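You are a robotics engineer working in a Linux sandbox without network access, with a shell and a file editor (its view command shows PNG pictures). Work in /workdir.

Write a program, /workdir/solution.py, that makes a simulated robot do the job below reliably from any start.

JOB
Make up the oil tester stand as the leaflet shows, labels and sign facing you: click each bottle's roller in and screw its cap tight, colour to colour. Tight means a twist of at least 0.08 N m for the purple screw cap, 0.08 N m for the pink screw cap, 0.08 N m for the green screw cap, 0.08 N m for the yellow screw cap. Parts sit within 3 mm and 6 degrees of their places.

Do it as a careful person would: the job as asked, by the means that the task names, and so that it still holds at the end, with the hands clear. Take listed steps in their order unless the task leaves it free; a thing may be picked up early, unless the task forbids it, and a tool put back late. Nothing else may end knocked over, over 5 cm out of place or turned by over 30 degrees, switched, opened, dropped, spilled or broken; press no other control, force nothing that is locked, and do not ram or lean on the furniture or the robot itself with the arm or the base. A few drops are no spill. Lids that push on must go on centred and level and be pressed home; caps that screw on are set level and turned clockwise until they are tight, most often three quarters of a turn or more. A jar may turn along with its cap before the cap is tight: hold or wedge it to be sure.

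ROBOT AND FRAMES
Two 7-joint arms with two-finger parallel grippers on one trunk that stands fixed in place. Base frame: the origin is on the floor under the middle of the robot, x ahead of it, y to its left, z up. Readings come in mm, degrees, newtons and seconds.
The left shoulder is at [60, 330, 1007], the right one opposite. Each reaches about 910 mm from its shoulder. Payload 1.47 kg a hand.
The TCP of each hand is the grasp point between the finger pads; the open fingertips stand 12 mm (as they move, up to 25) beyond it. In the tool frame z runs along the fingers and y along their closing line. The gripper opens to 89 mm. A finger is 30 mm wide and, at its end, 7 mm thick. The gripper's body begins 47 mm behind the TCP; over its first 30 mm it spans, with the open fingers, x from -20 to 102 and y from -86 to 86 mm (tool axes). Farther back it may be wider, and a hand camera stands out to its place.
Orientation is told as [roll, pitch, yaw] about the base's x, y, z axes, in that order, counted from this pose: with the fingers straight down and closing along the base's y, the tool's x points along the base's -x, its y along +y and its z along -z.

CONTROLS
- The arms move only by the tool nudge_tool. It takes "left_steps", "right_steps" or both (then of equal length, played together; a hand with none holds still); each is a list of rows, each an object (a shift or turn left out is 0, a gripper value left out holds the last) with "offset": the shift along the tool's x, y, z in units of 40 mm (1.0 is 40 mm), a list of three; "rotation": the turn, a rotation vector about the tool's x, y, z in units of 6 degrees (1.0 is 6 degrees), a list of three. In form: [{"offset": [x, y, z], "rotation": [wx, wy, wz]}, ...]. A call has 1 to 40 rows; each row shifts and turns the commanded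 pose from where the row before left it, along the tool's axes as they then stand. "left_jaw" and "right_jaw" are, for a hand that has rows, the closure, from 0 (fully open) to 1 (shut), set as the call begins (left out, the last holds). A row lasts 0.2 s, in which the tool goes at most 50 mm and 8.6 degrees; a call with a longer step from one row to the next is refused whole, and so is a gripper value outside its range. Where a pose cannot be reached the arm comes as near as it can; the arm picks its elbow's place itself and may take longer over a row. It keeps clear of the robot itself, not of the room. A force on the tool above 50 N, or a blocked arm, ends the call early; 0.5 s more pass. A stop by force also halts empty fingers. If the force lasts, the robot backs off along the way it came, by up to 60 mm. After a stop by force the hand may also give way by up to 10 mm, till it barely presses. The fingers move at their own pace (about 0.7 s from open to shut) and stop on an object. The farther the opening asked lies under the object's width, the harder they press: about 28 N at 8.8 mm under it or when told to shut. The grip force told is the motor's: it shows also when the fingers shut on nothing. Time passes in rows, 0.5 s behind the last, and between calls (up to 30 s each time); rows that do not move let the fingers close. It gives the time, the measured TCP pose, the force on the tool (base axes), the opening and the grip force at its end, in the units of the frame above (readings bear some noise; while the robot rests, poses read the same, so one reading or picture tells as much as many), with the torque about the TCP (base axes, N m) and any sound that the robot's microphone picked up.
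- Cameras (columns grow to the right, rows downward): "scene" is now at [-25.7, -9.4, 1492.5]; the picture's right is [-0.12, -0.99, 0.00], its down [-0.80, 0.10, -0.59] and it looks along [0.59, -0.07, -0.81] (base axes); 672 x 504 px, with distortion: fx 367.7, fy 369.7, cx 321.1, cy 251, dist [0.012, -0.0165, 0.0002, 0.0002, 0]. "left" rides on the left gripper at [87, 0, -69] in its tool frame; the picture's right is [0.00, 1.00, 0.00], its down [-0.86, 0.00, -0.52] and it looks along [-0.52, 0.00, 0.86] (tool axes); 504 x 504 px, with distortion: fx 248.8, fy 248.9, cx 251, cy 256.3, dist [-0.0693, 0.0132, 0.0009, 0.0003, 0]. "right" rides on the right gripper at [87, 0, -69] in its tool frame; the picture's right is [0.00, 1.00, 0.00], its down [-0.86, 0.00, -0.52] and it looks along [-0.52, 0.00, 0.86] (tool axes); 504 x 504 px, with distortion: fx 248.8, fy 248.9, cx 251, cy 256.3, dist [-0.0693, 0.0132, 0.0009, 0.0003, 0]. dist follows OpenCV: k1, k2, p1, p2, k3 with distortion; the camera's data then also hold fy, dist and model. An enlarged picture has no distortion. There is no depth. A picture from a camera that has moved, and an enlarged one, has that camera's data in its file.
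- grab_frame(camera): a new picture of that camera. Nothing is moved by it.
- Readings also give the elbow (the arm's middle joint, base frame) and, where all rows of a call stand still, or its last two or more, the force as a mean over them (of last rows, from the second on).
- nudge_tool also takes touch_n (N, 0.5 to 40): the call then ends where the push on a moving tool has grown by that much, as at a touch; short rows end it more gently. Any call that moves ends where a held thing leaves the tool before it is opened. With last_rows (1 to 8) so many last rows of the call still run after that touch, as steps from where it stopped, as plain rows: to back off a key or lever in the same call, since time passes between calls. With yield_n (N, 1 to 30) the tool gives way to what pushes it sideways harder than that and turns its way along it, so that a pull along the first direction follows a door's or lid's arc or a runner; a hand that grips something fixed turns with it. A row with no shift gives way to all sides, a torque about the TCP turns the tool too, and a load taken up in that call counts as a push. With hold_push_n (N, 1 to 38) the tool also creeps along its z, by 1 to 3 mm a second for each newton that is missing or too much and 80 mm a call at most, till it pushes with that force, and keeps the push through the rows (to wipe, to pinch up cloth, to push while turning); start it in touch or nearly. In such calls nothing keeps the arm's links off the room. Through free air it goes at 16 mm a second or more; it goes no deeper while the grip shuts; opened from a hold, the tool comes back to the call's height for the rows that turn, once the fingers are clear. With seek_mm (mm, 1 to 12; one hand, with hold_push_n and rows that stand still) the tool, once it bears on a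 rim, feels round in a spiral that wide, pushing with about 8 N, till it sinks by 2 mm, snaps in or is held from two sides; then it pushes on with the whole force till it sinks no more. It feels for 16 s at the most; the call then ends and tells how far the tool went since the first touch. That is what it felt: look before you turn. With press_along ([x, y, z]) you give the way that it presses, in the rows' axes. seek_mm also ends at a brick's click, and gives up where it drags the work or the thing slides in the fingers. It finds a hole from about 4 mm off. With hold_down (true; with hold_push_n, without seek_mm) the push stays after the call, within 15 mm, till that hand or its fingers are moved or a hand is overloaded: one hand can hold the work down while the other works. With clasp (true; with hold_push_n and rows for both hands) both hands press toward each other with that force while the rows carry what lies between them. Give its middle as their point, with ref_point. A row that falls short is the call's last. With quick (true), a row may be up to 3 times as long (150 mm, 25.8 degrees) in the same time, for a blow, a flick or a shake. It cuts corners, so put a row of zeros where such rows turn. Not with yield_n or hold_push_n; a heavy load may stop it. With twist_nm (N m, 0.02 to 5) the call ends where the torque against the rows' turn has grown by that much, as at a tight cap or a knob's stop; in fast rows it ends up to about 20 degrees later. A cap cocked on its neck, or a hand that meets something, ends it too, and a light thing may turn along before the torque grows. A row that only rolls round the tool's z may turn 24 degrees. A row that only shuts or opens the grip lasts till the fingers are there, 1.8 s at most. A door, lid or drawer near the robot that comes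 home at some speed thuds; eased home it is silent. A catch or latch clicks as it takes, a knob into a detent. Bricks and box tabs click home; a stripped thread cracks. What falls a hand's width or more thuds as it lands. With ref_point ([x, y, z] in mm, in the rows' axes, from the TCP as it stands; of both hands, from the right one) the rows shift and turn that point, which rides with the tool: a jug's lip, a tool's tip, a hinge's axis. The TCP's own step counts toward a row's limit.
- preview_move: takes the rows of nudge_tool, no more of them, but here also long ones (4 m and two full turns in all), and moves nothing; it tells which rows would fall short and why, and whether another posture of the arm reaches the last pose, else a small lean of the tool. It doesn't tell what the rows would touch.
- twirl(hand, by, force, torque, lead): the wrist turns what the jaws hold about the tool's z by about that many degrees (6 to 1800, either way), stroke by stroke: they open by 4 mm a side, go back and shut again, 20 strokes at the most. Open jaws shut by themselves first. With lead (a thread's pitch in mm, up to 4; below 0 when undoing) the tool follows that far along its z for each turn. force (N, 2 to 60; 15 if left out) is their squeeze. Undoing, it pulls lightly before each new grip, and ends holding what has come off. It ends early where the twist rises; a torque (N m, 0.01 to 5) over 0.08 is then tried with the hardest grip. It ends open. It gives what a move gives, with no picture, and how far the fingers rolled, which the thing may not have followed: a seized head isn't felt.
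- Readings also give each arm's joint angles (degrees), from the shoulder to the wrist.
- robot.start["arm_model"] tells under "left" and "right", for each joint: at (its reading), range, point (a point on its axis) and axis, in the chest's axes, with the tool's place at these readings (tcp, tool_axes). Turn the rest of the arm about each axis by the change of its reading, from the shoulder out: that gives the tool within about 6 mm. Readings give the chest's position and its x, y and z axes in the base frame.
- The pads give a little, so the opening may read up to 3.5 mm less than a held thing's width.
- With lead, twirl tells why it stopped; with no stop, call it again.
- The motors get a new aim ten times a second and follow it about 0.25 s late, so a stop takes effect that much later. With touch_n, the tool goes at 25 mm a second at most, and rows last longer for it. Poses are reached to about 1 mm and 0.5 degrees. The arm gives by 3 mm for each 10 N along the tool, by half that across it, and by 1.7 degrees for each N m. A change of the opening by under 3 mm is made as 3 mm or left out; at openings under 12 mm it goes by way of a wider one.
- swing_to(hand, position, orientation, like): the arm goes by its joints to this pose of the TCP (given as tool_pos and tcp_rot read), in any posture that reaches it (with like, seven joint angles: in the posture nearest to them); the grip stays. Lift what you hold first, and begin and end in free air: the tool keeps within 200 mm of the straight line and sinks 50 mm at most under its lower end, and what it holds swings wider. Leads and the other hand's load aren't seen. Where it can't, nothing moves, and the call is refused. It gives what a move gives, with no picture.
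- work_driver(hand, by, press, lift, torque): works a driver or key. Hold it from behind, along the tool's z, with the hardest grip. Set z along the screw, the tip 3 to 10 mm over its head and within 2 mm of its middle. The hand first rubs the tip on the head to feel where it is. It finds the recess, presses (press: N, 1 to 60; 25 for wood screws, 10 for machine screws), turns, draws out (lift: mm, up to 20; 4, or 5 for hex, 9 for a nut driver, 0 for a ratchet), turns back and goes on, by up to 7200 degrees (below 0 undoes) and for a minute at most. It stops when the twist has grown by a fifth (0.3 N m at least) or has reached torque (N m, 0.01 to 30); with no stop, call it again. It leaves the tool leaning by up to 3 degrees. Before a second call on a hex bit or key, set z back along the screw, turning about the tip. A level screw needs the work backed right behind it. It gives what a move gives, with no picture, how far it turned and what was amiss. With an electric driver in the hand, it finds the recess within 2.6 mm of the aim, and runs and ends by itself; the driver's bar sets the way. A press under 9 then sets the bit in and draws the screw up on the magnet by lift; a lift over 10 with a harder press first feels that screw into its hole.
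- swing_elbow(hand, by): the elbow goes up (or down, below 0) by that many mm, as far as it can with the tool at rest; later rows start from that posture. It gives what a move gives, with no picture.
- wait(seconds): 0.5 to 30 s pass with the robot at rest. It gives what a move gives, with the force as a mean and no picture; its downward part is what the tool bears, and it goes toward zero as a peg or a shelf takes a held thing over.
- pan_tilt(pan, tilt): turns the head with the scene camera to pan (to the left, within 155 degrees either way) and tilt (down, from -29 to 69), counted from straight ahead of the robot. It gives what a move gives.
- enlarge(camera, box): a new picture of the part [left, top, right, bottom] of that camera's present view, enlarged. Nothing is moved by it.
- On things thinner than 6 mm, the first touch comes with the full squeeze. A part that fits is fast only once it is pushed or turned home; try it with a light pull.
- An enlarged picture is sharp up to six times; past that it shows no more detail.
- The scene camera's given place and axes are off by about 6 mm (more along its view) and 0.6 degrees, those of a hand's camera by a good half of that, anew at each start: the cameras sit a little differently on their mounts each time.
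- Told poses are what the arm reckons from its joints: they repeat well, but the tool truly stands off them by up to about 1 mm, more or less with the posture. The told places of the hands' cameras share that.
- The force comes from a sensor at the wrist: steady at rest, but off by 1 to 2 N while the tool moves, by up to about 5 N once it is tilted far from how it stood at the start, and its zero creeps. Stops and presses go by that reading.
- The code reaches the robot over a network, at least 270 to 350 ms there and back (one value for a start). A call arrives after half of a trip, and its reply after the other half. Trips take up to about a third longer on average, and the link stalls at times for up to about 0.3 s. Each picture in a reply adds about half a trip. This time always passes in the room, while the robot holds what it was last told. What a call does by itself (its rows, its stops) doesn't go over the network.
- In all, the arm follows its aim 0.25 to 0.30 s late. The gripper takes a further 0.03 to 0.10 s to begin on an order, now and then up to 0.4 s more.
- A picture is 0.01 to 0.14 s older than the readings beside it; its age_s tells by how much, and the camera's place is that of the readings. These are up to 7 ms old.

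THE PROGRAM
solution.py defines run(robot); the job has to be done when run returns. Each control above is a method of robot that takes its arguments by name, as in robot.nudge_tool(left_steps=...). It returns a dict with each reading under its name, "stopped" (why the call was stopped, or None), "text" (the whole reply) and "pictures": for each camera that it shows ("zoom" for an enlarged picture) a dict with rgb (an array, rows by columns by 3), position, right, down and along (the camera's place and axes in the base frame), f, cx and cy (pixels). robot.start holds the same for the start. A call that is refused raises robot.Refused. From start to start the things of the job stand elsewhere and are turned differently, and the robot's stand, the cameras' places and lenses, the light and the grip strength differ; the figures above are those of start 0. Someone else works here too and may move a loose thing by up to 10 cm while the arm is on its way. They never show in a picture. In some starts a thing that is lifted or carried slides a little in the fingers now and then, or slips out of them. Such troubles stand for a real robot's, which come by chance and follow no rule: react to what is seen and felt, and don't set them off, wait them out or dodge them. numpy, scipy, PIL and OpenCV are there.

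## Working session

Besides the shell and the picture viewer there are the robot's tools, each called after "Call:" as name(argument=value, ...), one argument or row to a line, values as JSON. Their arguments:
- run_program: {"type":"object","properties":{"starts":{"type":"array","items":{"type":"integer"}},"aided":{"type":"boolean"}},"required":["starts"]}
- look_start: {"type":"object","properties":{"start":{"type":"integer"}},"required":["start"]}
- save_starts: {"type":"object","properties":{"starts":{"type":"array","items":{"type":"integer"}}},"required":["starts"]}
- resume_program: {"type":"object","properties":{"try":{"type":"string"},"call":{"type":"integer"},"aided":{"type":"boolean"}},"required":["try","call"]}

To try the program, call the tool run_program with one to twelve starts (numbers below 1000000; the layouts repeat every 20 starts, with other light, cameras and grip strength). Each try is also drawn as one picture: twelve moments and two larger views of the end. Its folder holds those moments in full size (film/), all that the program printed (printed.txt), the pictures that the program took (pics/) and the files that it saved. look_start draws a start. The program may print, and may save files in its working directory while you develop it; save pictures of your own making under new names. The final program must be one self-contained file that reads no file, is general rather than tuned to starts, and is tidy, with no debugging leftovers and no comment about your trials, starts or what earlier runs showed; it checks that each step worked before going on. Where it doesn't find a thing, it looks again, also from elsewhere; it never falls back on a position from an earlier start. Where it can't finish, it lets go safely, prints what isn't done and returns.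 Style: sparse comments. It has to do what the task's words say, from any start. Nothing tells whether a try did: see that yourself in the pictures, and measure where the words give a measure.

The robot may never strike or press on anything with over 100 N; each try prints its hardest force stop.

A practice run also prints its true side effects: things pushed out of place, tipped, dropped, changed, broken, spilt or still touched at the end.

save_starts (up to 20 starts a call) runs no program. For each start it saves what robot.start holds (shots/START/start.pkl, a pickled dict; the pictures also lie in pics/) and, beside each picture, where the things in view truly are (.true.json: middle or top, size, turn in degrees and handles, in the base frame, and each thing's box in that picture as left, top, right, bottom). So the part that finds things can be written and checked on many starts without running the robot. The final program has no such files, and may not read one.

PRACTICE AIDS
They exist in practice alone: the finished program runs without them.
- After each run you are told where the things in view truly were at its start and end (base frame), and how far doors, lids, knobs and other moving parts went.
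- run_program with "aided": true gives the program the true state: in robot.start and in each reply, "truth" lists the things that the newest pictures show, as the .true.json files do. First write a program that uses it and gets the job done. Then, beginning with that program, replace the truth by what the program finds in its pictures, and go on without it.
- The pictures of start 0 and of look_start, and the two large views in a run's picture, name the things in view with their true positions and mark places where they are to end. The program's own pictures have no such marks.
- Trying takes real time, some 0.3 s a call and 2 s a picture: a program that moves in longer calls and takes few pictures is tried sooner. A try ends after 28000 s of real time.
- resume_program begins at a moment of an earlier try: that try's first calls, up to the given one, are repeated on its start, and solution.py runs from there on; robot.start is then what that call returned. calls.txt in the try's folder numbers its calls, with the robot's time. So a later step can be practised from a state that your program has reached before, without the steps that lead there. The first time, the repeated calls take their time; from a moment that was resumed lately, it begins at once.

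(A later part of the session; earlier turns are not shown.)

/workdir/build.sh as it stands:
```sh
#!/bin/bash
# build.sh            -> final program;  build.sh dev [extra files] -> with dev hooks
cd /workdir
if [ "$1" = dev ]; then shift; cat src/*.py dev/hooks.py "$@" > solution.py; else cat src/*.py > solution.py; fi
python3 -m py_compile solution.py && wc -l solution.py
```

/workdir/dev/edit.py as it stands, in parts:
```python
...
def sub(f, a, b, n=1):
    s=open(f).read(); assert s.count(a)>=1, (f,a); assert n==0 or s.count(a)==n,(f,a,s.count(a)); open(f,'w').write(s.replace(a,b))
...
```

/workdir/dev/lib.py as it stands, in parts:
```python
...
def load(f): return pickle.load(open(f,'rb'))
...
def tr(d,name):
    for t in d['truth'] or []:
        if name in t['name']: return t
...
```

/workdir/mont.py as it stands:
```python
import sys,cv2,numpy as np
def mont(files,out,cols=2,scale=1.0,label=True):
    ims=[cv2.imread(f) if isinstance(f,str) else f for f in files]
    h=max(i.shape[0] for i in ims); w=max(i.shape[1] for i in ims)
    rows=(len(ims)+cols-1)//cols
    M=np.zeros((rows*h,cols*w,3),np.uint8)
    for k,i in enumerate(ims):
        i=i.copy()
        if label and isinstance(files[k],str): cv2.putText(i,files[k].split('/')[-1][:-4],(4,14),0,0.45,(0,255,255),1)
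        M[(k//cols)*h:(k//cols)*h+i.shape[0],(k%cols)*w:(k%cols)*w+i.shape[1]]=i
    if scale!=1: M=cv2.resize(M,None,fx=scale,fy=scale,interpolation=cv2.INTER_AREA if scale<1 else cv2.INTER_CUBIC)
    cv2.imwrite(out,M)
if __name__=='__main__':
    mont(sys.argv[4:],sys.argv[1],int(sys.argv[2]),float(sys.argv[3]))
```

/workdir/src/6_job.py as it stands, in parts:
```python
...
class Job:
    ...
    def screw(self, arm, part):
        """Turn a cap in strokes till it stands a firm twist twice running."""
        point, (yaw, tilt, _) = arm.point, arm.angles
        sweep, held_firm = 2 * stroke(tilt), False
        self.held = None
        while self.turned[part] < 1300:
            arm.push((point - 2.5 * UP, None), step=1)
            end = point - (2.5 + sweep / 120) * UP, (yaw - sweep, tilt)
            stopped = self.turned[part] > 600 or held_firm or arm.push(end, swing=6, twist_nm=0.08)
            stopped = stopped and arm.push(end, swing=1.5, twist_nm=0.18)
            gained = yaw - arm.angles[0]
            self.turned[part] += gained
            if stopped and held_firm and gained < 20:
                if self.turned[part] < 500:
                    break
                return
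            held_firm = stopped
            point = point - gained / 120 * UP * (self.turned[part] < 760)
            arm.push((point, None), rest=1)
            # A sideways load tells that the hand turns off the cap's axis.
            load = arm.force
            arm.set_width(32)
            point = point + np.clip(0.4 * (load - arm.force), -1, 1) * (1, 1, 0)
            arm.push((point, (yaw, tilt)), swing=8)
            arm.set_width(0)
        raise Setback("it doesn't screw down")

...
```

```bash
cd /workdir; cat dev/hooks.py dev/sab.py dev/edit.py dev/hist.py; ls runs | tail -30
```

```text
# ======== dev hooks
import pickle, time, traceback
np.set_printoptions(precision=1, suppress=True, linewidth=200)
DEV = dict(n=0, tag='', job=None, truth=None, log=open('log.txt', 'w'), moves=open('moves.txt', 'w'))
def L(*a): print(*a, file=DEV['log'], flush=True)
class Spy:
    def __init__(s, r): s._r = r; s.start = r.start; s.Refused = r.Refused; s.calls = 0; s.t = 0
    def __getattr__(s, name):
        def f(**kw):
            s.calls += 1; r = getattr(s._r, name)(**kw); s.t = r.get('t', s.t)
            if name == 'enlarge':
                import sys
                fr = sys._getframe(1); names = []
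                while fr and len(names) < 5: names.append(fr.f_code.co_name); fr = fr.f_back
                tag = next(n for n in names if n not in ('picture', 'look', 'look_down', '<listcomp>'))
                d = dict(r['pictures']['zoom']); d['cam'] = kw['camera']; d['truth'] = r.get('truth'); DEV['truth'] = r.get('truth'); DEV['n'] += 1
                for a in DEV['job'].arms:
                    if a.hand == kw['camera']: d.update(corr=(a.correction.p, a.correction.R), mount=(a.mount.p, a.mount.R), balance=a.balance, state={k: v for k, v in a.readings.items() if k.startswith(a.hand)})
                j = DEV['job']; d['stand'] = j.stand and (j.stand.p, j.stand.R); d['held'] = j.held and (j.held.p, j.held.R)
                d['rgb'] = cv2.imencode('.png', d['rgb'])[1]
                pickle.dump(d, open('%03d_%s_%s.pkl' % (DEV['n'], DEV['tag'], tag), 'wb'))
            if name in ('nudge_tool', 'swing_to', 'swing_elbow'):
                import sys
                fr = sys._getframe(1); names = []
                while fr and len(names) < 7: names.append(fr.f_code.co_name); fr = fr.f_back
                for a in DEV['job'].arms:
                    h = a.hand
                    if h + '_steps' in kw or kw.get('hand') == h:
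                        T = Pose(r[h + '_tool_pos'], turn('xyz', r[h + '_tcp_rot']) @ FINGERS_DOWN); I = lambda x: vec(*x).round().astype(int)
                        print('c%d' % s.calls, h[0], DEV['tag'], '<'.join(n for n in names if n not in ('w', 'push', 'attempt', 'run')), T.p, I(angles_of(T.R)), 'S%.0f' % a.stretch(T), 'J', I(r[h + '_joint angles']), 'E', I(r[h + '_elbow']), 'w', r[h + '_gripper_width'], file=DEV['moves'], flush=True)
            if name == 'nudge_tool' and (r['stopped'] or r.get('heard')):
                h = 'left' if 'left_steps' in kw else 'right'
                L('   c%d t%.0f' % (s.calls, s.t), h[0], r[h + '_tool_pos'], r[h + '_tcp_rot'], 'F', r[h + '_force'], 'w', r[h + '_gripper_width'], (r['stopped'] or '')[:70], r.get('heard') or '')
            return r
        return f
def fmt(x):
    if isinstance(x, Pose): return f'P{x.p} yaw{x.yaw:.1f} axis{x.R[:, 2] * 57.3}'
    if isinstance(x, Plan): return f'plan {x.arm.hand} h{x.height} pick{vec(*x.pick)} place{vec(*x.place)} spot{x.spot} open{x.opening}'
    if isinstance(x, tuple): return ' '.join(fmt(y) for y in x)
    if isinstance(x, float): return f'{x:.2f}'
    return '' if isinstance(x, (View, list)) else str(x)
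def spy(owner, name, extra=None):
    g = globals(); f = g[name] if owner is None else getattr(owner, name)
    def w(*a, **k):
        try: r = f(*a, **k)
        except Setback as e:
            L(f'  {name} SETBACK {e}')
            if name in ('fit', 'put_up_sign') and owner and str(e) != 'DROP': DEV.setdefault('sb', []).append(f'[{DEV["tag"]} p{DEV["n"]}: {str(e).split("): ")[-1][:22]}]')
            raise
        L(f'  {name} c{DEV["job"].robot.calls} p{DEV["n"]}', fmt(r), extra(*a) if extra else ''); return r
    if owner is None: g[name] = w
    else: setattr(owner, name, w)
for n in ('pinpoint', 'fit_sign', 'label_mark'): spy(None, n)
spy(None, 'follow_slide', lambda v, p, e, *r: 'exp ' + fmt(e))
spy(Job, 'resume'); spy(Job, 'inspect')
for n in ('locate', 'choose', 'fit', 'put_up_sign', 'sight_place', 'screw', 'click', 'rearrange', 'find_label', 'find_opening'): spy(Job, n)
spy(Job, 'seat', lambda j, a, p, g, *r: f'rest {(a.tool @ j.held).p - g.p}')
spy(Job, 'survey', lambda j, *a: {str(p)[:2] + p.kind.name[0].upper(): q.p.round().astype(int).tolist() + ([] if is_upright(q) else ['L']) for p, q in j.loose.items()})
spy(Arm, 'calibrate', lambda a: fmt(a.correction))
_attempt = Job.attempt
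def attempt(self, part):
    DEV['tag'] = str(part).replace(' ', '-'); L('==', part, 't', self.robot.t, 'stand', fmt(self.stand)); return _attempt(self, part)
Job.attempt = attempt
def run(robot):
    for h in ('left', 'right'):
        if h not in robot.start.setdefault('pictures', {}): robot.start['pictures'][h] = robot.grab_frame(camera=h)['pictures'][h]
    t = time.time(); robot = Spy(robot); job = DEV['job'] = Job(robot)
    try: (globals().get('dev_main') or Job.run)(job)
    except Exception: print(traceback.format_exc()[-700:])
    print(*DEV.get('sb', [])[:7], '...%d' % len(DEV['sb']) if len(DEV.get('sb', [])) > 7 else '', f'end t{robot.t:.0f} calls {robot.calls} pics {DEV["n"]} real {time.time() - t:.0f}')

# ======== dev: drop parts on purpose to exercise the recovery
SAB = dict(bottle=0.4, holder=0.6, cap=0.1, roller=0, sign=0)
_travel = Job.travel
def travel(self, arm, point, angles, part=None, **options):
    import sys
    rng = DEV.setdefault('rng', np.random.default_rng(int(abs(self.robot.start['pictures']['scene']['position'][0]) * 1000)))
    if self.held and sys._getframe(1).f_code.co_name in ('fit', 'put_up_sign') and part not in DEV.setdefault('dropped', set()):
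        DEV['dropped'].add(part)
        if rng.random() < SAB[part.kind.name] and self.origin.p[0] > 650:
            up = rng.uniform(25, 95) if part.kind is not CAP else rng.uniform(15, 50)
            share = rng.uniform(0, 0.2) * (up > 70)
            a = arm.angles + (0, rng.uniform(-12, 12), rng.uniform(-12, 12))
            arm.move((arm.point + up * UP, None), (arm.point + up * UP + share * (point - arm.point) * (1, 1, 0), a))
            arm.set_width(arm.width + 14)
            self.held = None
            L('  SABOTAGE', part, 'up %.0f' % up); DEV['nsab'] = DEV.get('nsab', 0) + 1
            raise Setback('DROP')
    return _travel(self, arm, point, angles, part, **options)
Job.travel = travel
P='/workdir/src/4_parts.py'; J='/workdir/src/6_job.py'; C='/workdir/src/3_calib.py'; V='/workdir/src/2_pictures.py'; G='/workdir/src/1_geometry.py'; A='/workdir/src/5_arm.py'; H='/workdir/dev/hooks.py'
def sub(f, a, b, n=1):
    s=open(f).read(); assert s.count(a)>=1, (f,a); assert n==0 or s.count(a)==n,(f,a,s.count(a)); open(f,'w').write(s.replace(a,b))
def between(f, a, b, new):
    s=open(f).read(); i=s.index(a); k=s.index(b,i); open(f,'w').write(s[:i]+new+s[k:])
from lib import *
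# hist.py run name... : truth history of things
run=sys.argv[1];last={}
for f in sorted(glob.glob(f'/workdir/runs/{run}*/*.pkl')):
    d=load(f)
    for name in sys.argv[2:]:
        t=tr(d,name)
        if t:
            s=([int(x) for x in t['centre']],int(t['yaw']),t['tilt'])
            if name not in last or norm(vec(*s[0])-last[name][0])>1.5 or abs(s[2]-last[name][2])>1: print(f.split('/')[-1][:-4],name,*s, ('est %s'%d['stand'][0]) if name=='stand' else '');last[name]=s
034_start26
034_start27
034_start31
034_start32
034_start33
034_start34
034_start35
034_start37
035_start40
035_start41
035_start42
035_start43
035_start44
035_start45
035_start46
035_start47
036_start48
036_start49
037_start48
038_start50
038_start51
038_start52
038_start53
038_start54
038_start55
038_start56
038_start57
039_start53
040_start53
041_start53
```

```bash
cd /workdir
cd dev; python3 - <<'E'
from edit import *
sub(J,"np.clip(0.4 * (load - arm.force), -1, 1)","np.clip(0.3 * (load - arm.force), -1, 1)")
E
cd ..; ./build.sh dev dev/sab.py
```

```text
1622 solution.py
```

Call:
run_program(
  starts=[58,59,60,61,62,63],
  aided=true,
)

```text
start 58: the program ran to its end; ended at 1924 s after 921 calls; force stops 0; side effects: none; picture: runs/042_start58/film.png
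truly, at the start (base frame, mm): calm blend bottle middle [732.0, -200.0, 787.0], turned -76.0 degrees; love blend bottle middle [735.0, -275.0, 787.0], turned -112.0 degrees; luck blend bottle middle [732.0, 220.0, 787.0], turned -99.0 degrees; joy blend bottle middle [735.0, 295.0, 787.0], turned -63.0 degrees; oil sign middle [809.0, 255.0, 813.0], turned -90.0 degrees; scent strip holder middle [802.0, -235.0, 788.0], turned 0.0 degrees; purple roller middle [602.0, 225.0, 764.0], turned 0.0 degrees; purple screw cap middle [665.0, -270.0, 766.0], turned 0.0 degrees; pink roller middle [602.0, -260.0, 764.0], turned 0.0 degrees; pink screw cap middle [665.0, 220.0, 766.0], turned 0.0 degrees; green roller middle [602.0, -205.0, 764.0], turned 0.0 degrees; green screw cap middle [665.0, 290.0, 766.0], turned 0.0 degrees; yellow roller middle [602.0, 280.0, 764.0], turned 0.0 degrees; yellow screw cap middle [665.0, -200.0, 766.0], turned 0.0 degrees; oil work board middle [702.0, 10.0, 753.0], turned -90.0 degrees; tester stand middle [737.0, 10.0, 764.0], turned -90.0 degrees
truly, at the end (base frame, mm): calm blend bottle middle [721.0, 125.0, 797.0], turned -92.0 degrees; love blend bottle middle [721.0, 67.0, 797.0], turned -92.0 degrees; luck blend bottle middle [720.0, 9.0, 797.0], turned -92.0 degrees; joy blend bottle middle [720.0, -49.0, 797.0], turned -93.0 degrees; oil sign middle [777.0, 39.0, 825.0], turned -90.0 degrees; scent strip holder middle [733.0, -106.0, 804.0], turned 75.0 degrees; purple roller middle [721.0, 125.0, 839.0], turned -19.0 degrees; purple screw cap middle [721.0, 125.0, 839.0], turned 77.0 degrees; pink roller middle [721.0, 67.0, 839.0], turned 29.0 degrees; pink screw cap middle [721.0, 67.0, 839.0], turned 36.0 degrees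; green roller middle [720.0, 9.0, 839.0], turned 25.0 degrees; green screw cap middle [720.0, 9.0, 839.0], turned 32.0 degrees; yellow roller middle [720.0, -49.0, 839.0], turned -32.0 degrees; yellow screw cap middle [720.0, -49.0, 839.0], turned 81.0 degrees; moon t-shirt middle [785.0, 531.0, 775.0], its own corners (two of the hem, then the upper outer ends) [[810.0, 471.0, 741.0], [763.0, 522.0, 741.0], [797.0, 635.0, 742.0], [825.0, 555.0, 741.0]], the middle of its top edge [806.0, 547.0, 817.0], 17% lying open; oil work board middle [703.0, 10.0, 753.0], turned -90.0 degrees
[yellow-bottle p66: the grip missed]  end t1924 calls 921 pics 150 real 915

start 59: the program ran to its end; ended at 1690 s after 776 calls; force stops 0; side effects: none; picture: runs/042_start59/film.png
truly, at the start (base frame, mm): calm blend bottle middle [732.0, -200.0, 787.0], turned -76.0 degrees; love blend bottle middle [735.0, -275.0, 787.0], turned -112.0 degrees; luck blend bottle middle [732.0, 220.0, 787.0], turned -99.0 degrees; joy blend bottle middle [735.0, 295.0, 787.0], turned -63.0 degrees; oil sign middle [809.0, 255.0, 813.0], turned -90.0 degrees; scent strip holder middle [802.0, -235.0, 788.0], turned 0.0 degrees; purple roller middle [602.0, 225.0, 764.0], turned 0.0 degrees; purple screw cap middle [665.0, -270.0, 766.0], turned 0.0 degrees; pink roller middle [602.0, -260.0, 764.0], turned 0.0 degrees; pink screw cap middle [665.0, 220.0, 766.0], turned 0.0 degrees; green roller middle [602.0, -205.0, 764.0], turned 0.0 degrees; green screw cap middle [665.0, 290.0, 766.0], turned 0.0 degrees; yellow roller middle [602.0, 280.0, 764.0], turned 0.0 degrees; yellow screw cap middle [665.0, -200.0, 766.0], turned 0.0 degrees; door middle [0.0, -672.0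, 999.0], turned to 0.0 degrees (shut 0.0, open 100.0)
truly, at the end (base frame, mm): calm blend bottle middle [720.0, 125.0, 797.0], turned -92.0 degrees; love blend bottle middle [720.0, 67.0, 797.0], turned -92.0 degrees; luck blend bottle middle [720.0, 9.0, 797.0], turned -92.0 degrees; joy blend bottle middle [720.0, -49.0, 797.0], turned -92.0 degrees; oil sign middle [777.0, 38.0, 825.0], turned -90.0 degrees; scent strip holder middle [733.0, -107.0, 804.0], turned 157.0 degrees; purple roller middle [720.0, 125.0, 839.0], turned -19.0 degrees; purple screw cap middle [720.0, 125.0, 839.0], turned 73.0 degrees; pink roller middle [720.0, 67.0, 839.0], turned 29.0 degrees; pink screw cap middle [720.0, 67.0, 839.0], turned 36.0 degrees; green roller middle [720.0, 9.0, 839.0], turned 25.0 degrees; green screw cap middle [720.0, 9.0, 839.0], turned 32.0 degrees; yellow roller middle [720.0, -49.0, 839.0], turned -32.0 degrees; yellow screw cap middle [720.0, -49.0, 839.0], turned 81.0 degrees; moon t-shirt middle [785.0, 531.0, 775.0], its own corners (two of the hem, then the upper outer ends) [[810.0, 471.0, 741.0], [763.0, 522.0, 741.0], [797.0, 635.0, 742.0], [825.0, 555.0, 741.0]], the middle of its top edge [806.0, 547.0, 817.0], 17% lying open; oil work board middle [702.0, 10.0, 753.0], turned -90.0 degrees
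truly, parts that move: door turns from 0 (shut) to 100 (open) degrees: 0 at the start, 0 to 0 on the way, 0 at the end
[purple-cap p79: the grip missed]  end t1690 calls 776 pics 125 real 816

start 60: the program ran to its end; ended at 2451 s after 1072 calls; force stops 0; side effects: none; picture: runs/042_start60/film.png
truly, at the start (base frame, mm): calm blend bottle middle [732.0, -200.0, 787.0], turned -76.0 degrees; love blend bottle middle [735.0, -275.0, 787.0], turned -112.0 degrees; luck blend bottle middle [732.0, 220.0, 787.0], turned -99.0 degrees; joy blend bottle middle [735.0, 295.0, 787.0], turned -63.0 degrees; oil sign middle [809.0, 255.0, 813.0], turned -90.0 degrees; scent strip holder middle [802.0, -235.0, 788.0], turned 0.0 degrees; purple roller middle [602.0, 225.0, 764.0], turned 0.0 degrees; purple screw cap middle [665.0, -270.0, 766.0], turned 0.0 degrees; pink roller middle [602.0, -260.0, 764.0], turned 0.0 degrees; pink screw cap middle [665.0, 220.0, 766.0], turned 0.0 degrees; green roller middle [602.0, -205.0, 764.0], turned 0.0 degrees; green screw cap middle [665.0, 290.0, 766.0], turned 0.0 degrees; yellow roller middle [602.0, 280.0, 764.0], turned 0.0 degrees; yellow screw cap middle [665.0, -200.0, 766.0], turned 0.0 degrees; oil work board middle [702.0, 10.0, 753.0], turned -90.0 degrees; tester stand middle [737.0, 10.0, 764.0], turned -90.0 degrees
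truly, at the end (base frame, mm): calm blend bottle middle [720.0, 125.0, 797.0], turned -92.0 degrees; love blend bottle middle [720.0, 67.0, 797.0], turned -92.0 degrees; luck blend bottle middle [720.0, 9.0, 797.0], turned -92.0 degrees; joy blend bottle middle [720.0, -49.0, 797.0], turned -92.0 degrees; oil sign middle [776.0, 38.0, 825.0], turned -90.0 degrees; scent strip holder middle [733.0, -109.0, 804.0], turned -1.0 degrees; purple roller middle [720.0, 125.0, 839.0], turned -19.0 degrees; purple screw cap middle [720.0, 125.0, 839.0], turned 77.0 degrees; pink roller middle [720.0, 67.0, 839.0], turned 29.0 degrees; pink screw cap middle [720.0, 67.0, 839.0], turned 36.0 degrees; green roller middle [720.0, 9.0, 839.0], turned 10.0 degrees; green screw cap middle [720.0, 9.0, 839.0], turned 32.0 degrees; yellow roller middle [720.0, -49.0, 839.0], turned -32.0 degrees; yellow screw cap middle [720.0, -49.0, 839.0], turned 76.0 degrees; moon t-shirt middle [785.0, 531.0, 775.0], its own corners (two of the hem, then the upper outer ends) [[810.0, 471.0, 741.0], [763.0, 522.0, 741.0], [797.0, 635.0, 742.0], [825.0, 555.0, 741.0]], the middle of its top edge [806.0, 547.0, 817.0], 17% lying open; oil work board middle [703.0, 10.0, 753.0], turned -90.0 degrees
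olist(), orientation=orientation.tolist(),
                    ~~~~~~~~~~~~~~~~~~~^^^^^^^^^^^^^^^^^^^^^^^^^^^^^^^^^^^^^^^^^^^^^^^^^^^^^^^^^^^^^^^^^^^^^^^^^^^^^^^
                                        like=[0, 0, 0, 115, 0, 45, 0])
                                        ^^^^^^^^^^^^^^^^^^^^^^^^^^^^^^
  File "solution.py", line 1542, in f
    s.calls += 1; r = getattr(s._r, name)(**kw); s.t = r.get('t', s.t)
                      ~~~~~~~~~~~~~~~~~~~^^^^^^
           ~~~~~~~~~~~~^^
Refused: it found no way there; nothing moved

[purple-bottle p38: the held thing left th] [green-bottle p79: the held thing left th] [green-bottle p85: the held thing left th]  end t2450 calls 1072 pics 186 real 1180

start 61: the program ran to its end; ended at 2225 s after 1059 calls; force stops 0; side effects: none; picture: runs/042_start61/film.png
truly, at the start (base frame, mm): calm blend bottle middle [732.0, -200.0, 787.0], turned -76.0 degrees; love blend bottle middle [735.0, -275.0, 787.0], turned -112.0 degrees; luck blend bottle middle [732.0, 220.0, 787.0], turned -99.0 degrees; joy blend bottle middle [735.0, 295.0, 787.0], turned -63.0 degrees; oil sign middle [809.0, 255.0, 813.0], turned -90.0 degrees; scent strip holder middle [802.0, -235.0, 788.0], turned 0.0 degrees; purple roller middle [602.0, 225.0, 764.0], turned 0.0 degrees; purple screw cap middle [665.0, -270.0, 766.0], turned 0.0 degrees; pink roller middle [602.0, -260.0, 764.0], turned 0.0 degrees; pink screw cap middle [665.0, 220.0, 766.0], turned 0.0 degrees; green roller middle [602.0, -205.0, 764.0], turned 0.0 degrees; green screw cap middle [665.0, 290.0, 766.0], turned 0.0 degrees; yellow roller middle [602.0, 280.0, 764.0], turned 0.0 degrees; yellow screw cap middle [665.0, -200.0, 766.0],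 turned 0.0 degrees; oil work board middle [702.0, 10.0, 753.0], turned -90.0 degrees; tester stand middle [737.0, 10.0, 764.0], turned -90.0 degrees
truly, at the end (base frame, mm): calm blend bottle middle [721.0, 125.0, 797.0], turned -92.0 degrees; love blend bottle middle [721.0, 67.0, 797.0], turned -92.0 degrees; luck blend bottle middle [720.0, 9.0, 797.0], turned -92.0 degrees; joy blend bottle middle [720.0, -49.0, 797.0], turned -92.0 degrees; oil sign middle [777.0, 38.0, 825.0], turned -90.0 degrees; scent strip holder middle [954.0, -296.0, 755.0], turned 128.0 degrees; purple roller middle [721.0, 125.0, 839.0], turned -19.0 degrees; purple screw cap middle [721.0, 125.0, 839.0], turned 77.0 degrees; pink screw cap middle [721.0, 67.0, 839.0], turned 36.0 degrees; green screw cap middle [720.0, 9.0, 839.0], turned 32.0 degrees; yellow roller middle [720.0, -49.0, 839.0], turned -32.0 degrees; yellow screw cap middle [720.0, -49.0, 839.0], turned 83.0 degrees; moon t-shirt middle [785.0, 531.0, 775.0], its own corners (two of the hem, then the upper outer ends) [[810.0, 471.0, 741.0], [763.0, 522.0, 741.0], [797.0, 635.0, 742.0], [825.0, 555.0, 741.0]], the middle of its top edge [806.0, 547.0, 817.0], 17% lying open; oil work board middle [703.0, 10.0, 753.0], turned -90.0 degrees; tester stand middle [738.0, 10.0, 764.0], turned -90.0 degrees
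Not done: the holder; it has moved.
[holder p134: it has moved] [holder p137: it has moved] [holder p148: it has moved] [holder p159: the grip missed] [holder p168: it has moved] [holder p177: it has moved] [holder p183: it has moved] ...11 end t2225 calls 1059 pics 213 real 1026

start 62: the program ran to its end; ended at 1991 s after 923 calls; force stops 0; side effects: none; picture: runs/042_start62/film.png
truly, at the start (base frame, mm): calm blend bottle middle [732.0, -200.0, 787.0], turned -76.0 degrees; love blend bottle middle [735.0, -275.0, 787.0], turned -112.0 degrees; luck blend bottle middle [732.0, 220.0, 787.0], turned -99.0 degrees; joy blend bottle middle [735.0, 295.0, 787.0], turned -63.0 degrees; oil sign middle [809.0, 255.0, 813.0], turned -90.0 degrees; scent strip holder middle [802.0, -235.0, 788.0], turned 0.0 degrees; purple roller middle [602.0, 225.0, 764.0], turned 0.0 degrees; purple screw cap middle [665.0, -270.0, 766.0], turned 0.0 degrees; pink roller middle [602.0, -260.0, 764.0], turned 0.0 degrees; pink screw cap middle [665.0, 220.0, 766.0], turned 0.0 degrees; green roller middle [602.0, -205.0, 764.0], turned 0.0 degrees; green screw cap middle [665.0, 290.0, 766.0], turned 0.0 degrees; yellow roller middle [602.0, 280.0, 764.0], turned 0.0 degrees; yellow screw cap middle [665.0, -200.0, 766.0], turned 0.0 degrees; oil work board middle [702.0, 10.0, 753.0], turned -90.0 degrees
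truly, at the end (base frame, mm): calm blend bottle middle [722.0, 125.0, 797.0], turned -92.0 degrees; love blend bottle middle [722.0, 67.0, 797.0], turned -92.0 degrees; luck blend bottle middle [721.0, 9.0, 797.0], turned -92.0 degrees; joy blend bottle middle [721.0, -49.0, 797.0], turned -93.0 degrees; oil sign middle [778.0, 38.0, 825.0], turned -90.0 degrees; scent strip holder middle [734.0, -109.0, 804.0], turned -55.0 degrees; purple roller middle [722.0, 125.0, 839.0], turned -19.0 degrees; purple screw cap middle [722.0, 125.0, 839.0], turned 77.0 degrees; pink roller middle [722.0, 67.0, 839.0], turned 29.0 degrees; pink screw cap middle [722.0, 67.0, 839.0], turned 36.0 degrees; green roller middle [721.0, 9.0, 839.0], turned 24.0 degrees; green screw cap middle [721.0, 9.0, 839.0], turned 32.0 degrees; yellow roller middle [721.0, -49.0, 839.0], turned -33.0 degrees; yellow screw cap middle [721.0, -49.0, 839.0], turned 80.0 degrees; moon t-shirt middle [785.0, 531.0, 775.0], its own corners (two of the hem, then the upper outer ends) [[810.0, 471.0, 741.0], [763.0, 522.0, 741.0], [797.0, 635.0, 742.0], [825.0, 555.0, 741.0]], the middle of its top edge [806.0, 547.0, 817.0], 17% lying open; oil work board middle [703.0, 10.0, 753.0], turned -90.0 degrees
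[purple-bottle p22: the grip missed]  end t1991 calls 923 pics 149 real 925

start 63: the program ran to its end; ended at 1750 s after 818 calls; force stops 0; side effects: none; picture: runs/042_start63/film.png
truly, at the start (base frame, mm): calm blend bottle middle [732.0, -200.0, 787.0], turned -76.0 degrees; love blend bottle middle [735.0, -275.0, 787.0], turned -112.0 degrees; luck blend bottle middle [732.0, 220.0, 787.0], turned -99.0 degrees; joy blend bottle middle [735.0, 295.0, 787.0], turned -63.0 degrees; oil sign middle [809.0, 255.0, 813.0], turned -90.0 degrees; scent strip holder middle [802.0, -235.0, 788.0], turned 0.0 degrees; purple roller middle [602.0, 225.0, 764.0], turned 0.0 degrees; purple screw cap middle [665.0, -270.0, 766.0], turned 0.0 degrees; pink roller middle [602.0, -260.0, 764.0], turned 0.0 degrees; pink screw cap middle [665.0, 220.0, 766.0], turned 0.0 degrees; green roller middle [602.0, -205.0, 764.0], turned 0.0 degrees; green screw cap middle [665.0, 290.0, 766.0], turned 0.0 degrees; yellow roller middle [602.0, 280.0, 764.0], turned 0.0 degrees; yellow screw cap middle [665.0, -200.0, 766.0], turned 0.0 degrees
truly, at the end (base frame, mm): calm blend bottle middle [721.0, 125.0, 797.0], turned -93.0 degrees; love blend bottle middle [721.0, 67.0, 797.0], turned -93.0 degrees; luck blend bottle middle [721.0, 9.0, 797.0], turned -93.0 degrees; joy blend bottle middle [720.0, -49.0, 797.0], turned -93.0 degrees; oil sign middle [777.0, 38.0, 825.0], turned -90.0 degrees; scent strip holder middle [733.0, -107.0, 804.0], turned 113.0 degrees; purple roller middle [721.0, 125.0, 839.0], turned -20.0 degrees; purple screw cap middle [721.0, 125.0, 839.0], turned 77.0 degrees; pink screw cap middle [721.0, 67.0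, 839.0], turned 36.0 degrees; green screw cap middle [721.0, 9.0, 839.0], turned 29.0 degrees; yellow roller middle [720.0, -49.0, 839.0], turned -32.0 degrees; yellow screw cap middle [720.0, -49.0, 839.0], turned 81.0 degrees; moon t-shirt middle [785.0, 531.0, 775.0], its own corners (two of the hem, then the upper outer ends) [[810.0, 471.0, 741.0], [763.0, 522.0, 741.0], [797.0, 635.0, 742.0], [825.0, 555.0, 741.0]], the middle of its top edge [806.0, 547.0, 817.0], 17% lying open; oil work board middle [703.0, 10.0, 753.0], turned -90.0 degrees; tester stand middle [739.0, 10.0, 764.0], turned -90.0 degrees
[green-cap p86: the grip missed]  end t1750 calls 818 pics 130 real 863
```

```bash
cd /workdir/dev; python3 - <<'E'
from lib import *
for run in ('042_start62','042_start58','042_start63'):
    last=None
    for f in sorted(glob.glob(f'/workdir/runs/{run}/*.pkl')):
        d=load(f)
        t=tr(d,'stand')
        if t:
            s=(t['centre'],t['yaw'])
            if s!=last: print(run,f.split('/')[-1][:-4],s); last=s
E
tail -30 ../runs/042_start60/log.txt | cut -c1-250; tail -8 ../runs/042_start60/moves.txt | cut -c1-250
```

```text
042_start62 002__calibrate ([737.0, 10.0, 764.0], -90.0)
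042_start62 106_purple-cap_inspect ([738.0, 10.0, 764.0], -90.0)
042_start62 112_pink-cap_inspect ([739.0, 10.0, 764.0], -90.0)
042_start62 146_sign_check_sign_hold ([740.0, 10.0, 764.0], -90.0)
042_start62 147_sign_face_sign ([739.0, 10.0, 764.0], -90.0)
042_start58 002__calibrate ([737.0, 10.0, 764.0], -90.0)
042_start58 114_purple-cap_inspect ([738.0, 10.0, 764.0], -90.0)
042_start58 136_yellow-cap_inspect ([739.0, 10.0, 764.0], -90.0)
042_start63 002__calibrate ([737.0, 10.0, 764.0], -90.0)
042_start63 077_purple-cap_inspect ([738.0, 10.0, 764.0], -90.0)
042_start63 092_green-cap_inspect ([738.0, 9.0, 764.0], -90.0)
042_start63 120_holder_check_hold ([739.0, 10.0, 764.0], -90.0)
   c985 t2244 r [626.9, -96.9, 792.9] [0.3, 60.2, -89.7] F [1.0, 0.0, 0.8] w 29.1 stopped in row 10 (right hand): the force on the tool changed by as mu 
  rearrange c987 p172 None 
  fit c987 p172 False 
== holder t 2248.0 stand P[738.5   9.5 779. ] yaw-0.3 axis[ 0.   0.  57.3]
  survey c993 p174  {'siS': [811, 257, 751], 'hoH': [628, -81, 749]}
  locate c993 p174 P[628.  -81.5 748.8] yaw90.0 axis[-0.2  0.  57.3] 
  choose c993 p174 plan right h40 pick[ 0. 35.] place[74.7 35. ] spot[ 732.9 -108.3  765. ] open48 
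  pinpoint c995 p175 P[627.  -82.5 748.8] yaw90.0 axis[-0.2  0.  57.3] 
  follow_slide c1002 p176 P[-22.8   0.   46.8] yaw-90.0 axis[ 32.7  -0.  -47.1] exp P[-22.8   0.   46.8] yaw-90.0 axis[ 32.7  -0.  -47.1]
  sight_place c1003 p177 [ 732.  -108.9  765. ] 
   c1007 t2294 r [730.6, -116.8, 816.4] [-0.2, 34.9, -105.5] F [0.2, 0.3, 1.5] w 29.1 stopped in row 12 (right hand): the force on the tool changed by as mu 
  seat c1007 p177 None rest [ 0.6 -0.1 -0.1]
  pinpoint c1011 p178 P[ 731.9 -109.6  765. ] yaw164.7 axis[-0.1 -0.2 57.3] 
  inspect c1011 p178 P[ 731.9 -109.6  765. ] yaw164.7 axis[-0.1 -0.2 57.3] 
  fit c1011 p178 True 
== sign t 2300.0 stand P[738.5   9.7 779. ] yaw-0.3 axis[ 0.   0.  57.3]
  survey c1017 p180  {'siS': [811, 256, 751]}
  locate c1017 p180 P[811.2 255.6 751. ] yaw2.0 axis[ 0.   0.  57.3] 
  fit_sign c1019 p181 P[810.7 255.8 752.1] yaw0.2 axis[-0.1  0.1 57.3] 
  fit_sign c1030 p182 P[778.8  34.6 809.7] yaw-0.3 axis[-4.9  0.3 57.1] 
   c1035 t2359 l [768.1, 22.3, 903.4] [-6.9, 44.9, 85.2] F [-1.8, -1.5, 1.5] w 2.1 stopped in row 14 (left hand): the force on the tool changed by as muc 
  seat c1035 p182 None rest [ 0.1 -0.2  0.4]
  fit_sign c1039 p183 P[779.7  38.4 763.7] yaw0.1 axis[-5.1  0.2 57.1] 
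   c1045 t2385 l [776.0, 105.5, 897.5] [-1.4, 55.1, 88.8] F [-1.2, -1.0, 2.2] w 2.1 stopped in row 7 (left hand): the force on the tool changed by as much 
  fit_sign c1049 p184 P[778.6  38.6 763.6] yaw0.1 axis[ 3.2  0.2 57.2] 
   c1054 t2408 l [774.1, 105.1, 897.3] [-2.5, 55.1, 88.0] F [-0.8, -1.6, 1.9] w 2.1 stopped in row 7 (left hand): the force on the tool changed by as much 
  fit_sign c1058 p185 P[779.1  38.4 763.6] yaw0.3 axis[-2.   0.2 57.3] 
   c1065 t2436 l [775.3, 105.9, 897.3] [-2.3, 55.0, 88.3] F [-1.6, -1.4, 1.0] w 2.1 stopped in row 9 (left hand): the force on the tool changed by as much 
  fit_sign c1069 p186 P[779.   38.5 763.8] yaw0.1 axis[-1.9  0.2 57.3] 
  put_up_sign c1069 p186 True 
c1063 l sign set_width<straighten_sign<put_up_sign [777.6 105.9 897.4] [-90  55   1] S639 J [-19  89  92  41 -38  72 -76] E [ 354  375 1013] w 2.1
c1064 l sign straighten_sign<put_up_sign [775.4 106.1 902. ] [-90  55   1] S637 J [-20  89  92  43 -39  72 -75] E [ 353  382 1015] w 2.1
c1065 l sign lower<straighten_sign<put_up_sign [775.3 105.9 897.3] [-90  55   1] S636 J [-20  89  92  43 -38  71 -76] E [ 353  382 1013] w 2.1
c1066 l sign set_width<straighten_sign<put_up_sign [775.3 106.  897.4] [-90  55   1] S636 J [-20  89  92  43 -38  71 -76] E [ 353  382 1013] w 23.9
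c1067 l sign move<rise<straighten_sign<put_up_sign [775.2 105.4 947.5] [-90  55   1] S640 J [-18  85  92  40 -36  75 -74] E [ 353  372 1036] w 23.9
c1068 l sign move<travel<travel<face_sign<straighten_sign<put_up_sign [626.2  38.4 923.6] [ 0 60  0] S402 J [ 88  44 -52 119  60 -17  -6] E [ 107  105 1196] w 88.9
c1070 l sign set_width<let_go<back_out<<module> [626.2  38.4 923.2] [ 0 60  0] S402 J [ 88  44 -52 119  60 -17  -6] E [ 107  105 1196] w 88.9
c1071 l sign park<back_out<<module><_run_code [ 560.8  330.8 1000.1] [ 0 15  0] S421 J [ 100   22 -108  121   29   54  -21] E [  92  226 1284] w 88.9
```

```bash
cd /workdir/dev; cat lib.py; grep -n -A400 "== holder" ../runs/042_start61/log.txt | cut -c1-200 | grep -v survey | head -70; python3 hist.py 042_start61 holder
```

```text
import glob,pickle,sys,time,os
import numpy as np
np.set_printoptions(precision=2,suppress=True,linewidth=200)
for _f in sorted(glob.glob('/workdir/src/*.py')): exec(compile(open(_f).read(),_f,'exec'),globals())
def load(f): return pickle.load(open(f,'rb'))
def files(run,pat,h=None): return [f for f in sorted(glob.glob(f'{run}/*_{pat}.pkl')) if h is None or load(f)['cam']==h]
def tool_of(d):
    h=d['cam'];s=d['state'];return Pose(s[h+'_tool_pos'],Rotation.from_euler('xyz',s[h+'_tcp_rot'],degrees=True).as_matrix()@np.diag([-1.,1,-1]))
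RUNS=sorted(glob.glob('/workdir/runs/028_*'))
def dots(im,uv,col=(0,255,255),z=1,r=1):
    for u in np.reshape(uv,(-1,2)): cv2.circle(im,tuple(((u+.5)*z-.5).round().astype(int)),r,col,-1)
def bgr(v,z=1,g=0.7): return cv2.resize((255*np.clip(v.rgb[:,:,::-1]/255.,0,1)**g).astype(np.uint8),None,fx=z,fy=z,interpolation=cv2.INTER_CUBIC)
sys.path.insert(0,'/workdir')
from mont import mont
def tr(d,name):
    for t in d['truth'] or []:
        if name in t['name']: return t
def cal(run,h):
    c=load('/workdir/dev/cal2.pkl')[run,h];return Pose(c[0],c[1]),Pose(c[2],c[3])
def view(f,**k):
    d=load(f);v=View(d,cal(os.path.dirname(f),d['cam'])[0],**k);v.d=d;return v
_B={}
def bview(f):
    d=load(f);k=(os.path.dirname(f),d['cam'])
    if k not in _B: _B[k]=white_balance(view(files(k[0],'stand',k[1])[0]),Pose((737,10,779)))
    return view(f,balance=_B[k])
def shadeim(v):
    C={'purple':(255,0,150),'pink':(180,120,255),'green':(0,200,0),'yellow':(0,220,255),'glass':(0,0,200),'pale':(255,255,255)}
    return np.uint8(np.clip(sum(v.shades[k][...,None]*np.array(c) for k,c in C.items()),0,255))
BOT={'purple':'calm','pink':'love','green':'luck','yellow':'joy'}
def tname(p): return BOT[p.colour] if p.kind is BOTTLE else p.colour+' screw' if p.kind is CAP else p.colour+' roller' if p.kind is ROLLER else p.kind.name
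HC={'bottle':38,'cap':16.7,'roller':11.4,'holder':39.4,'sign':62.5}
KIND={k.name:k for k in(BOTTLE,ROLLER,CAP,HOLDER,SIGN)}
def centred(v,kind):
    T=[t for t in v.d['truth'] if kind in t['name']]
    return min(T,key=lambda t:norm(v.project(vec(*t['centre']))-252)) if T else None
def tpose(t,kind):
    z=t['foot_top_z'][0];return Pose((t['centre'][0],t['centre'][1],z),turn('z',t['yaw']+90 if kind in('bottle','sign') else 0))
def pv(f):
    d=load(f);d['rgb']=cv2.imdecode(d['rgb'],cv2.IMREAD_UNCHANGED)
    v=View(d,Pose(*d['corr']) if 'corr' in d else Pose(),d.get('balance',1.0));v.d=d;v.stand=d['stand'] and Pose(*d['stand']);return v
def pic(run,n): return pv(glob.glob(f'/workdir/runs/{run}*/{n:03d}_*.pkl')[0])
def shadeim(v):
    C={'purple':(255,0,150),'pink':(180,120,255),'green':(0,200,0),'yellow':(0,220,255),'glass':(0,0,200),'busy':(200,200,0),'blank':(70,70,70)}
    return np.uint8(np.clip(sum(v.shades[k][...,None]*np.array(c) for k,c in C.items()),0,255))
253:== holder t 1634.2 stand P[738.9  10.5 777.8] yaw-0.3 axis[ 0.  -0.  57.3]
255-  locate c771 p130 P[ 803.1 -234.5  747.8] yaw0.0 axis[ 0.   0.  57.3] 
256-  choose c771 p130 plan right h40 pick[ 0. 35.] place[74.7 35. ] spot[ 733.7 -107.7  763.8] open48 
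257-  pinpoint c773 p131 P[ 802.5 -234.8  747.8] yaw-0.0 axis[-0.   0.  57.3] 
258-   c785 t1672 r [781.3, -221.9, 889.9] [-8.1, 43.0, 174.4] F [0.1, -0.2, 0.2] w 43.9  thud
259-  SABOTAGE holder up 76
260-  fit SETBACK DROP
261:== holder t 1677.6 stand P[739.3  10.3 777.8] yaw-0.3 axis[ 0.  -0.  57.3]
263-  locate c792 p133 P[ 919.2 -303.3  749.8] yaw-20.0 axis[ 38.7 -14.1  39.8] 
264-  choose c792 p133 plan right h30 pick[-20.  48.  11.] place[90.  4.] spot[ 627.1 -104.6  762.8] open46.39999999999999 
265-  pinpoint c794 p134 None 
266-  rearrange SETBACK it has moved
267-  fit SETBACK it has moved
268:== holder t 1696.1 stand P[739.2  10.4 777.8] yaw-0.3 axis[ 0.  -0.  57.3]
270-  locate c801 p136 P[ 914.1 -302.9  750.5] yaw-20.0 axis[ 41.2 -15.   36.8] 
271-  choose c801 p136 plan right h10 pick[-20.  48.   0.] place[90.  8.] spot[ 627.1 -104.6  762.8] open46.39999999999998 
272-  pinpoint c803 p137 None 
273-  rearrange SETBACK it has moved
274-  fit SETBACK it has moved
275:== holder t 1714.6 stand P[739.4  10.4 777.8] yaw-0.3 axis[ 0.  -0.  57.3]
280-  locate c832 p147 P[ 915.5 -307.1  749. ] yaw-8.0 axis[38.  -5.3 42.6] 
281-  choose c832 p147 plan right h20 pick[-8. 48.  0.] place[90.  0.] spot[ 627.2 -134.6  762.8] open46.400000000000006 
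282-  pinpoint c834 p148 None 
283-  rearrange SETBACK it has moved
284-  fit SETBACK it has moved
285:== holder t 1773.6 stand P[739.2  10.7 777.8] yaw-0.3 axis[ 0.  -0.  57.3]
290-  locate c863 p158 P[ 918.6 -303.6  749. ] yaw-10.0 axis[37.8 -6.7 42.6] 
291-  choose c863 p158 plan right h10 pick[-10.  48.   0.] place[90.  0.] spot[ 627.1 -104.6  762.8] open46.40000000000002 
292-  pinpoint c865 p159 P[ 928.  -313.7  749. ] yaw34.8 axis[31.5 21.9 42.6] 
293-  rearrange SETBACK the grip missed
294-  fit SETBACK the grip missed
295:== holder t 1843.9 stand P[739.3  10.5 777.8] yaw-0.3 axis[ 0.  -0.  57.3]
299-  locate c894 p167 P[ 914.  -307.   750.1] yaw-14.0 axis[ 41.3 -10.3  38.3] 
300-  choose c894 p167 plan right h20 pick[-14.  48.   0.] place[90.  6.] spot[ 627.2 -134.6  762.8] open46.40000000000003 
301-  pinpoint c896 p168 None 
302-  rearrange SETBACK it has moved
303-  fit SETBACK it has moved
304:== holder t 1893.2 stand P[739.3  10.2 777.8] yaw-0.3 axis[ 0.  -0.  57.3]
308-  locate c919 p176 P[ 917.1 -303.9  749.4] yaw-12.0 axis[38.9 -8.3 41.2] 
309-  choose c919 p176 plan right h38 pick[-12.  48.  11.] place[90.  2.] spot[ 627.1 -104.6  762.8] open46.40000000000006 
310-  pinpoint c921 p177 None 
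311-  rearrange SETBACK it has moved
312-  fit SETBACK it has moved
313:== holder t 1941.7 stand P[739.3  10.5 777.8] yaw-0.3 axis[ 0.  -0.  57.3]
316-  locate c936 p182 P[ 915.  -306.5  749.4] yaw-10.0 axis[39.2 -6.9 41.2] 
317-  choose c936 p182 plan right h20 pick[-10.  48.   0.] place[90.  2.] spot[ 627.1 -104.6  762.8] open46.40000000000008 
318-  pinpoint c938 p183 None 
319-  rearrange SETBACK it has moved
320-  fit SETBACK it has moved
321:== holder t 1975.3 stand P[739.3  10.3 777.8] yaw-0.4 axis[ 0.  -0.  57.3]
324-  locate c953 p188 P[ 918.6 -303.1  749.8] yaw-14.0 axis[ 40.  -10.   39.8] 
325-  choose c953 p188 plan right h30 pick[-14.  48.  21.] place[90.  4.] spot[ 627.2 -134.6  762.8] open46.40000000000001 
326-  pinpoint c955 p189 None 
327-  rearrange SETBACK it has moved
328-  fit SETBACK it has moved
329:== holder t 2008.5 stand P[739.6  10.6 777.8] yaw-0.3 axis[ 0.  -0.  57.3]
331-  locate c962 p191 P[ 917.  -303.5  749.4] yaw-10.0 axis[39.2 -6.9 41.2] 
332-  choose c962 p191 plan right h30 pick[-10.  48.  11.] place[90.  2.] spot[ 627.2 -134.6  762.8] open38.40000000000008 
333-  pinpoint c964 p192 None 
334-  rearrange SETBACK it has moved
335-  fit SETBACK it has moved
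336:== holder t 2027.3 stand P[739.4  10.5 777.8] yaw-0.3 axis[ 0.  -0.  57.3]
338-  locate c971 p194 P[ 918.6 -303.6  749. ] yaw-10.0 axis[37.8 -6.7 42.6] 
339-  choose c971 p194 plan right h10 pick[-10.  48.   0.] place[90.  0.] spot[ 627.1 -104.6  762.8] open46.40000000000008 
340-  pinpoint c973 p195 None 
341-  rearrange SETBACK it has moved
342-  fit SETBACK it has moved
343:== holder t 2045.3 stand P[739.3  10.2 777.8] yaw-0.3 axis[ 0.  -0.  57.3]
348-  locate c1002 p205 P[ 915.6 -305.6  749. ] yaw-10.0 axis[37.8 -6.7 42.6] 
349-  choose c1002 p205 plan right h10 pick[-10.  48.   0.] place[90.  0.] spot[ 627.1 -104.6  762.8] open46.40000000000009 
001__sight_stand holder [802, -235, 788] 0 0 
132_holder_survey holder [954, -296, 755] 128 90 
```

View /workdir/runs/042_start62/film.png

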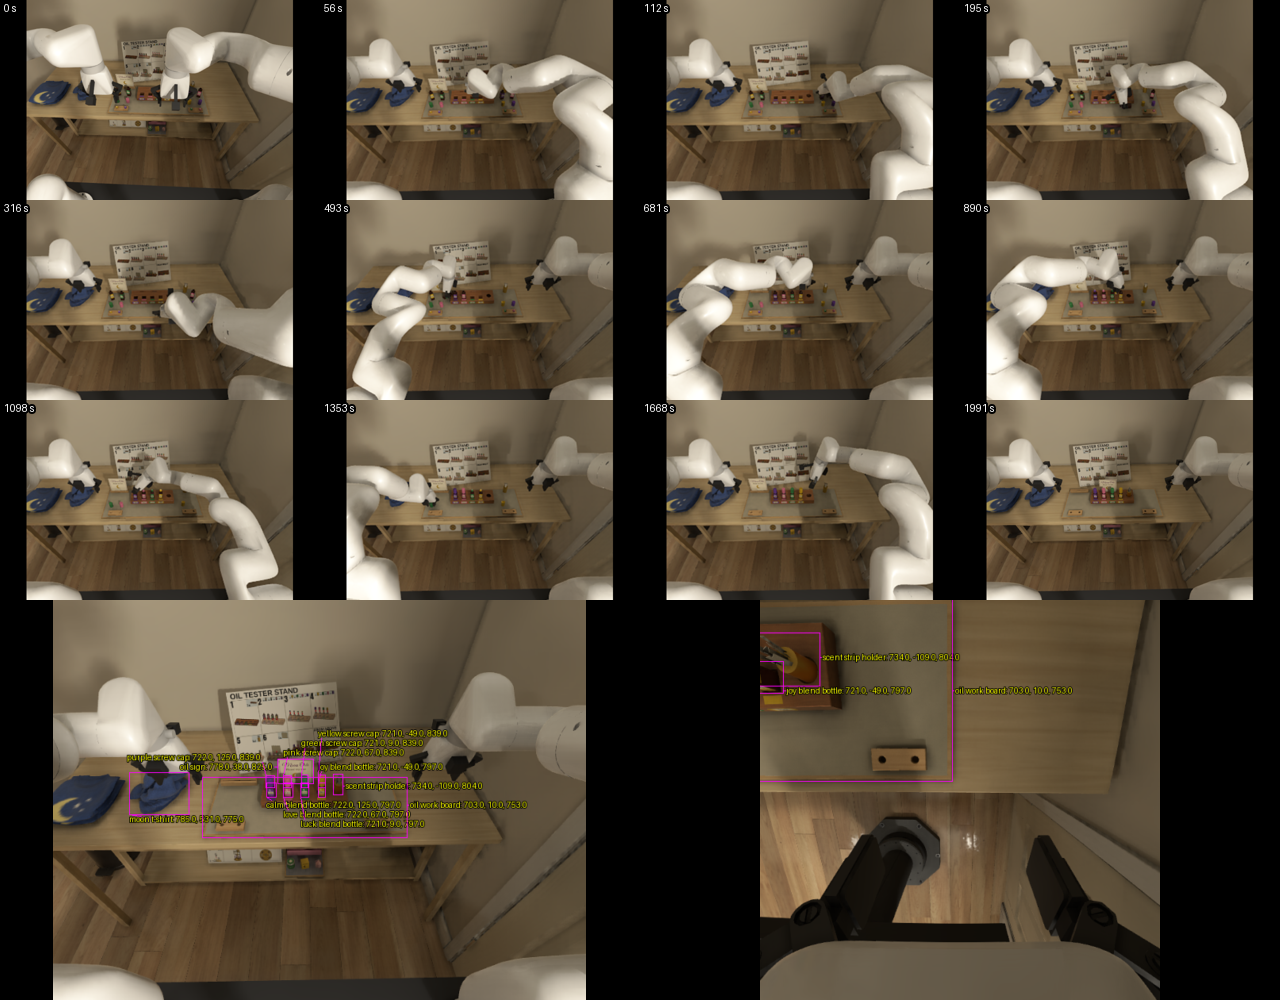

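```bash
cd /workdir; grep -h unfold runs/042_start60/moves.txt | cut -c1-200 | awk 'NR%6==0' | head; echo; grep -h -B1 unfold runs/042_start6[0-3]/moves.txt | grep -v unfold | grep -v '^--' | sed 's/.*J \[//; s/\].*//' | awk '{print int($1/20)*20}' | sort -n | uniq -c
```

```text
c40 r purple-bottle unfold<park<survey<locate<fit [ 560.4 -329.7 1000.5] [ 0 15  0] S421 J [  0  -6   0 122   0  48   0] E [  83 -330 1304] w 88.9
c117 r purple-bottle unfold<park<use<look_down<survey<locate [ 559.7 -330.5 1000.7] [ 0 15  0] S420 J [ -7  -6   7 123   1  48  -1] E [  81 -326 1304] w 88.9
c207 r purple-bottle unfold<park<use<look_down<survey<locate [ 559.6 -330.2  999.7] [ 0 15  0] S419 J [ -1  -6   1 123   0  48   0] E [  81 -330 1304] w 88.9
c351 l green-bottle unfold<park<survey<locate<fit [559.9 330.3 999.5] [ 0 15  0] S419 J [ -5  -6   5 123   1  48   0] E [  81  327 1304] w 45.2
c510 l purple-roller unfold<park<survey<locate<fit [ 560.2  330.2 1000. ] [ 0 15  0] S420 J [  1  -6  -1 123   0  48   0] E [  82  331 1304] w 88.9
c788 l green-cap unfold<park<survey<locate<fit [559.6 329.6 999.9] [ 0 15  0] S419 J [  3  -6  -2 123   0  48   0] E [  81  331 1304] w 69.7
c1013 r sign unfold<park<use<look_down<survey<locate [ 559.9 -330.7 1000.1] [ 0 15  0] S420 J [ -2  -6   2 123   0  48   0] E [  82 -329 1304] w 70.5

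     10 -120
      4 -100
      1 -80
      1 -60
      3 -40
      4 -20
    123 0
      5 20
      2 40
      3 100
```

```bash
cd /workdir; for d in runs/0[34][0-9]_*; do [ -f $d/log.txt ] && awk -v d=$d '/^==/{p=$2" "$3} /SETBACK/ && /held thing left/ && /fit |put_up/{print d, p}' $d/log.txt; done | sort | uniq -c | awk '{print $2,$3,$4,$1}' | column -c 200; ls -d runs/0[34][0-9]_* | wc -l
```

```text
53bash: column: command not found
```

```bash
cd /workdir; for d in runs/034_* runs/038_* runs/042_*; do awk -v d=$d '/^==/{p=$2" "$3} /follow_slide/{ s=$0; n=split(s,a,"exp "); gsub(/.*P\[/,"",a[1]); gsub(/\].*/,"",a[1]); m=split(s,b,"P\\["); split(b[2],u," "); split(b[3],v," "); dd=sqrt((u[1]-v[1])^2+(u[3]-v[3])^2); if (dd>3) print d,p,int(dd)}' $d/log.txt; done | sed 's/runs.//' | column -c 200
```

```text
bash: column: command not found
```

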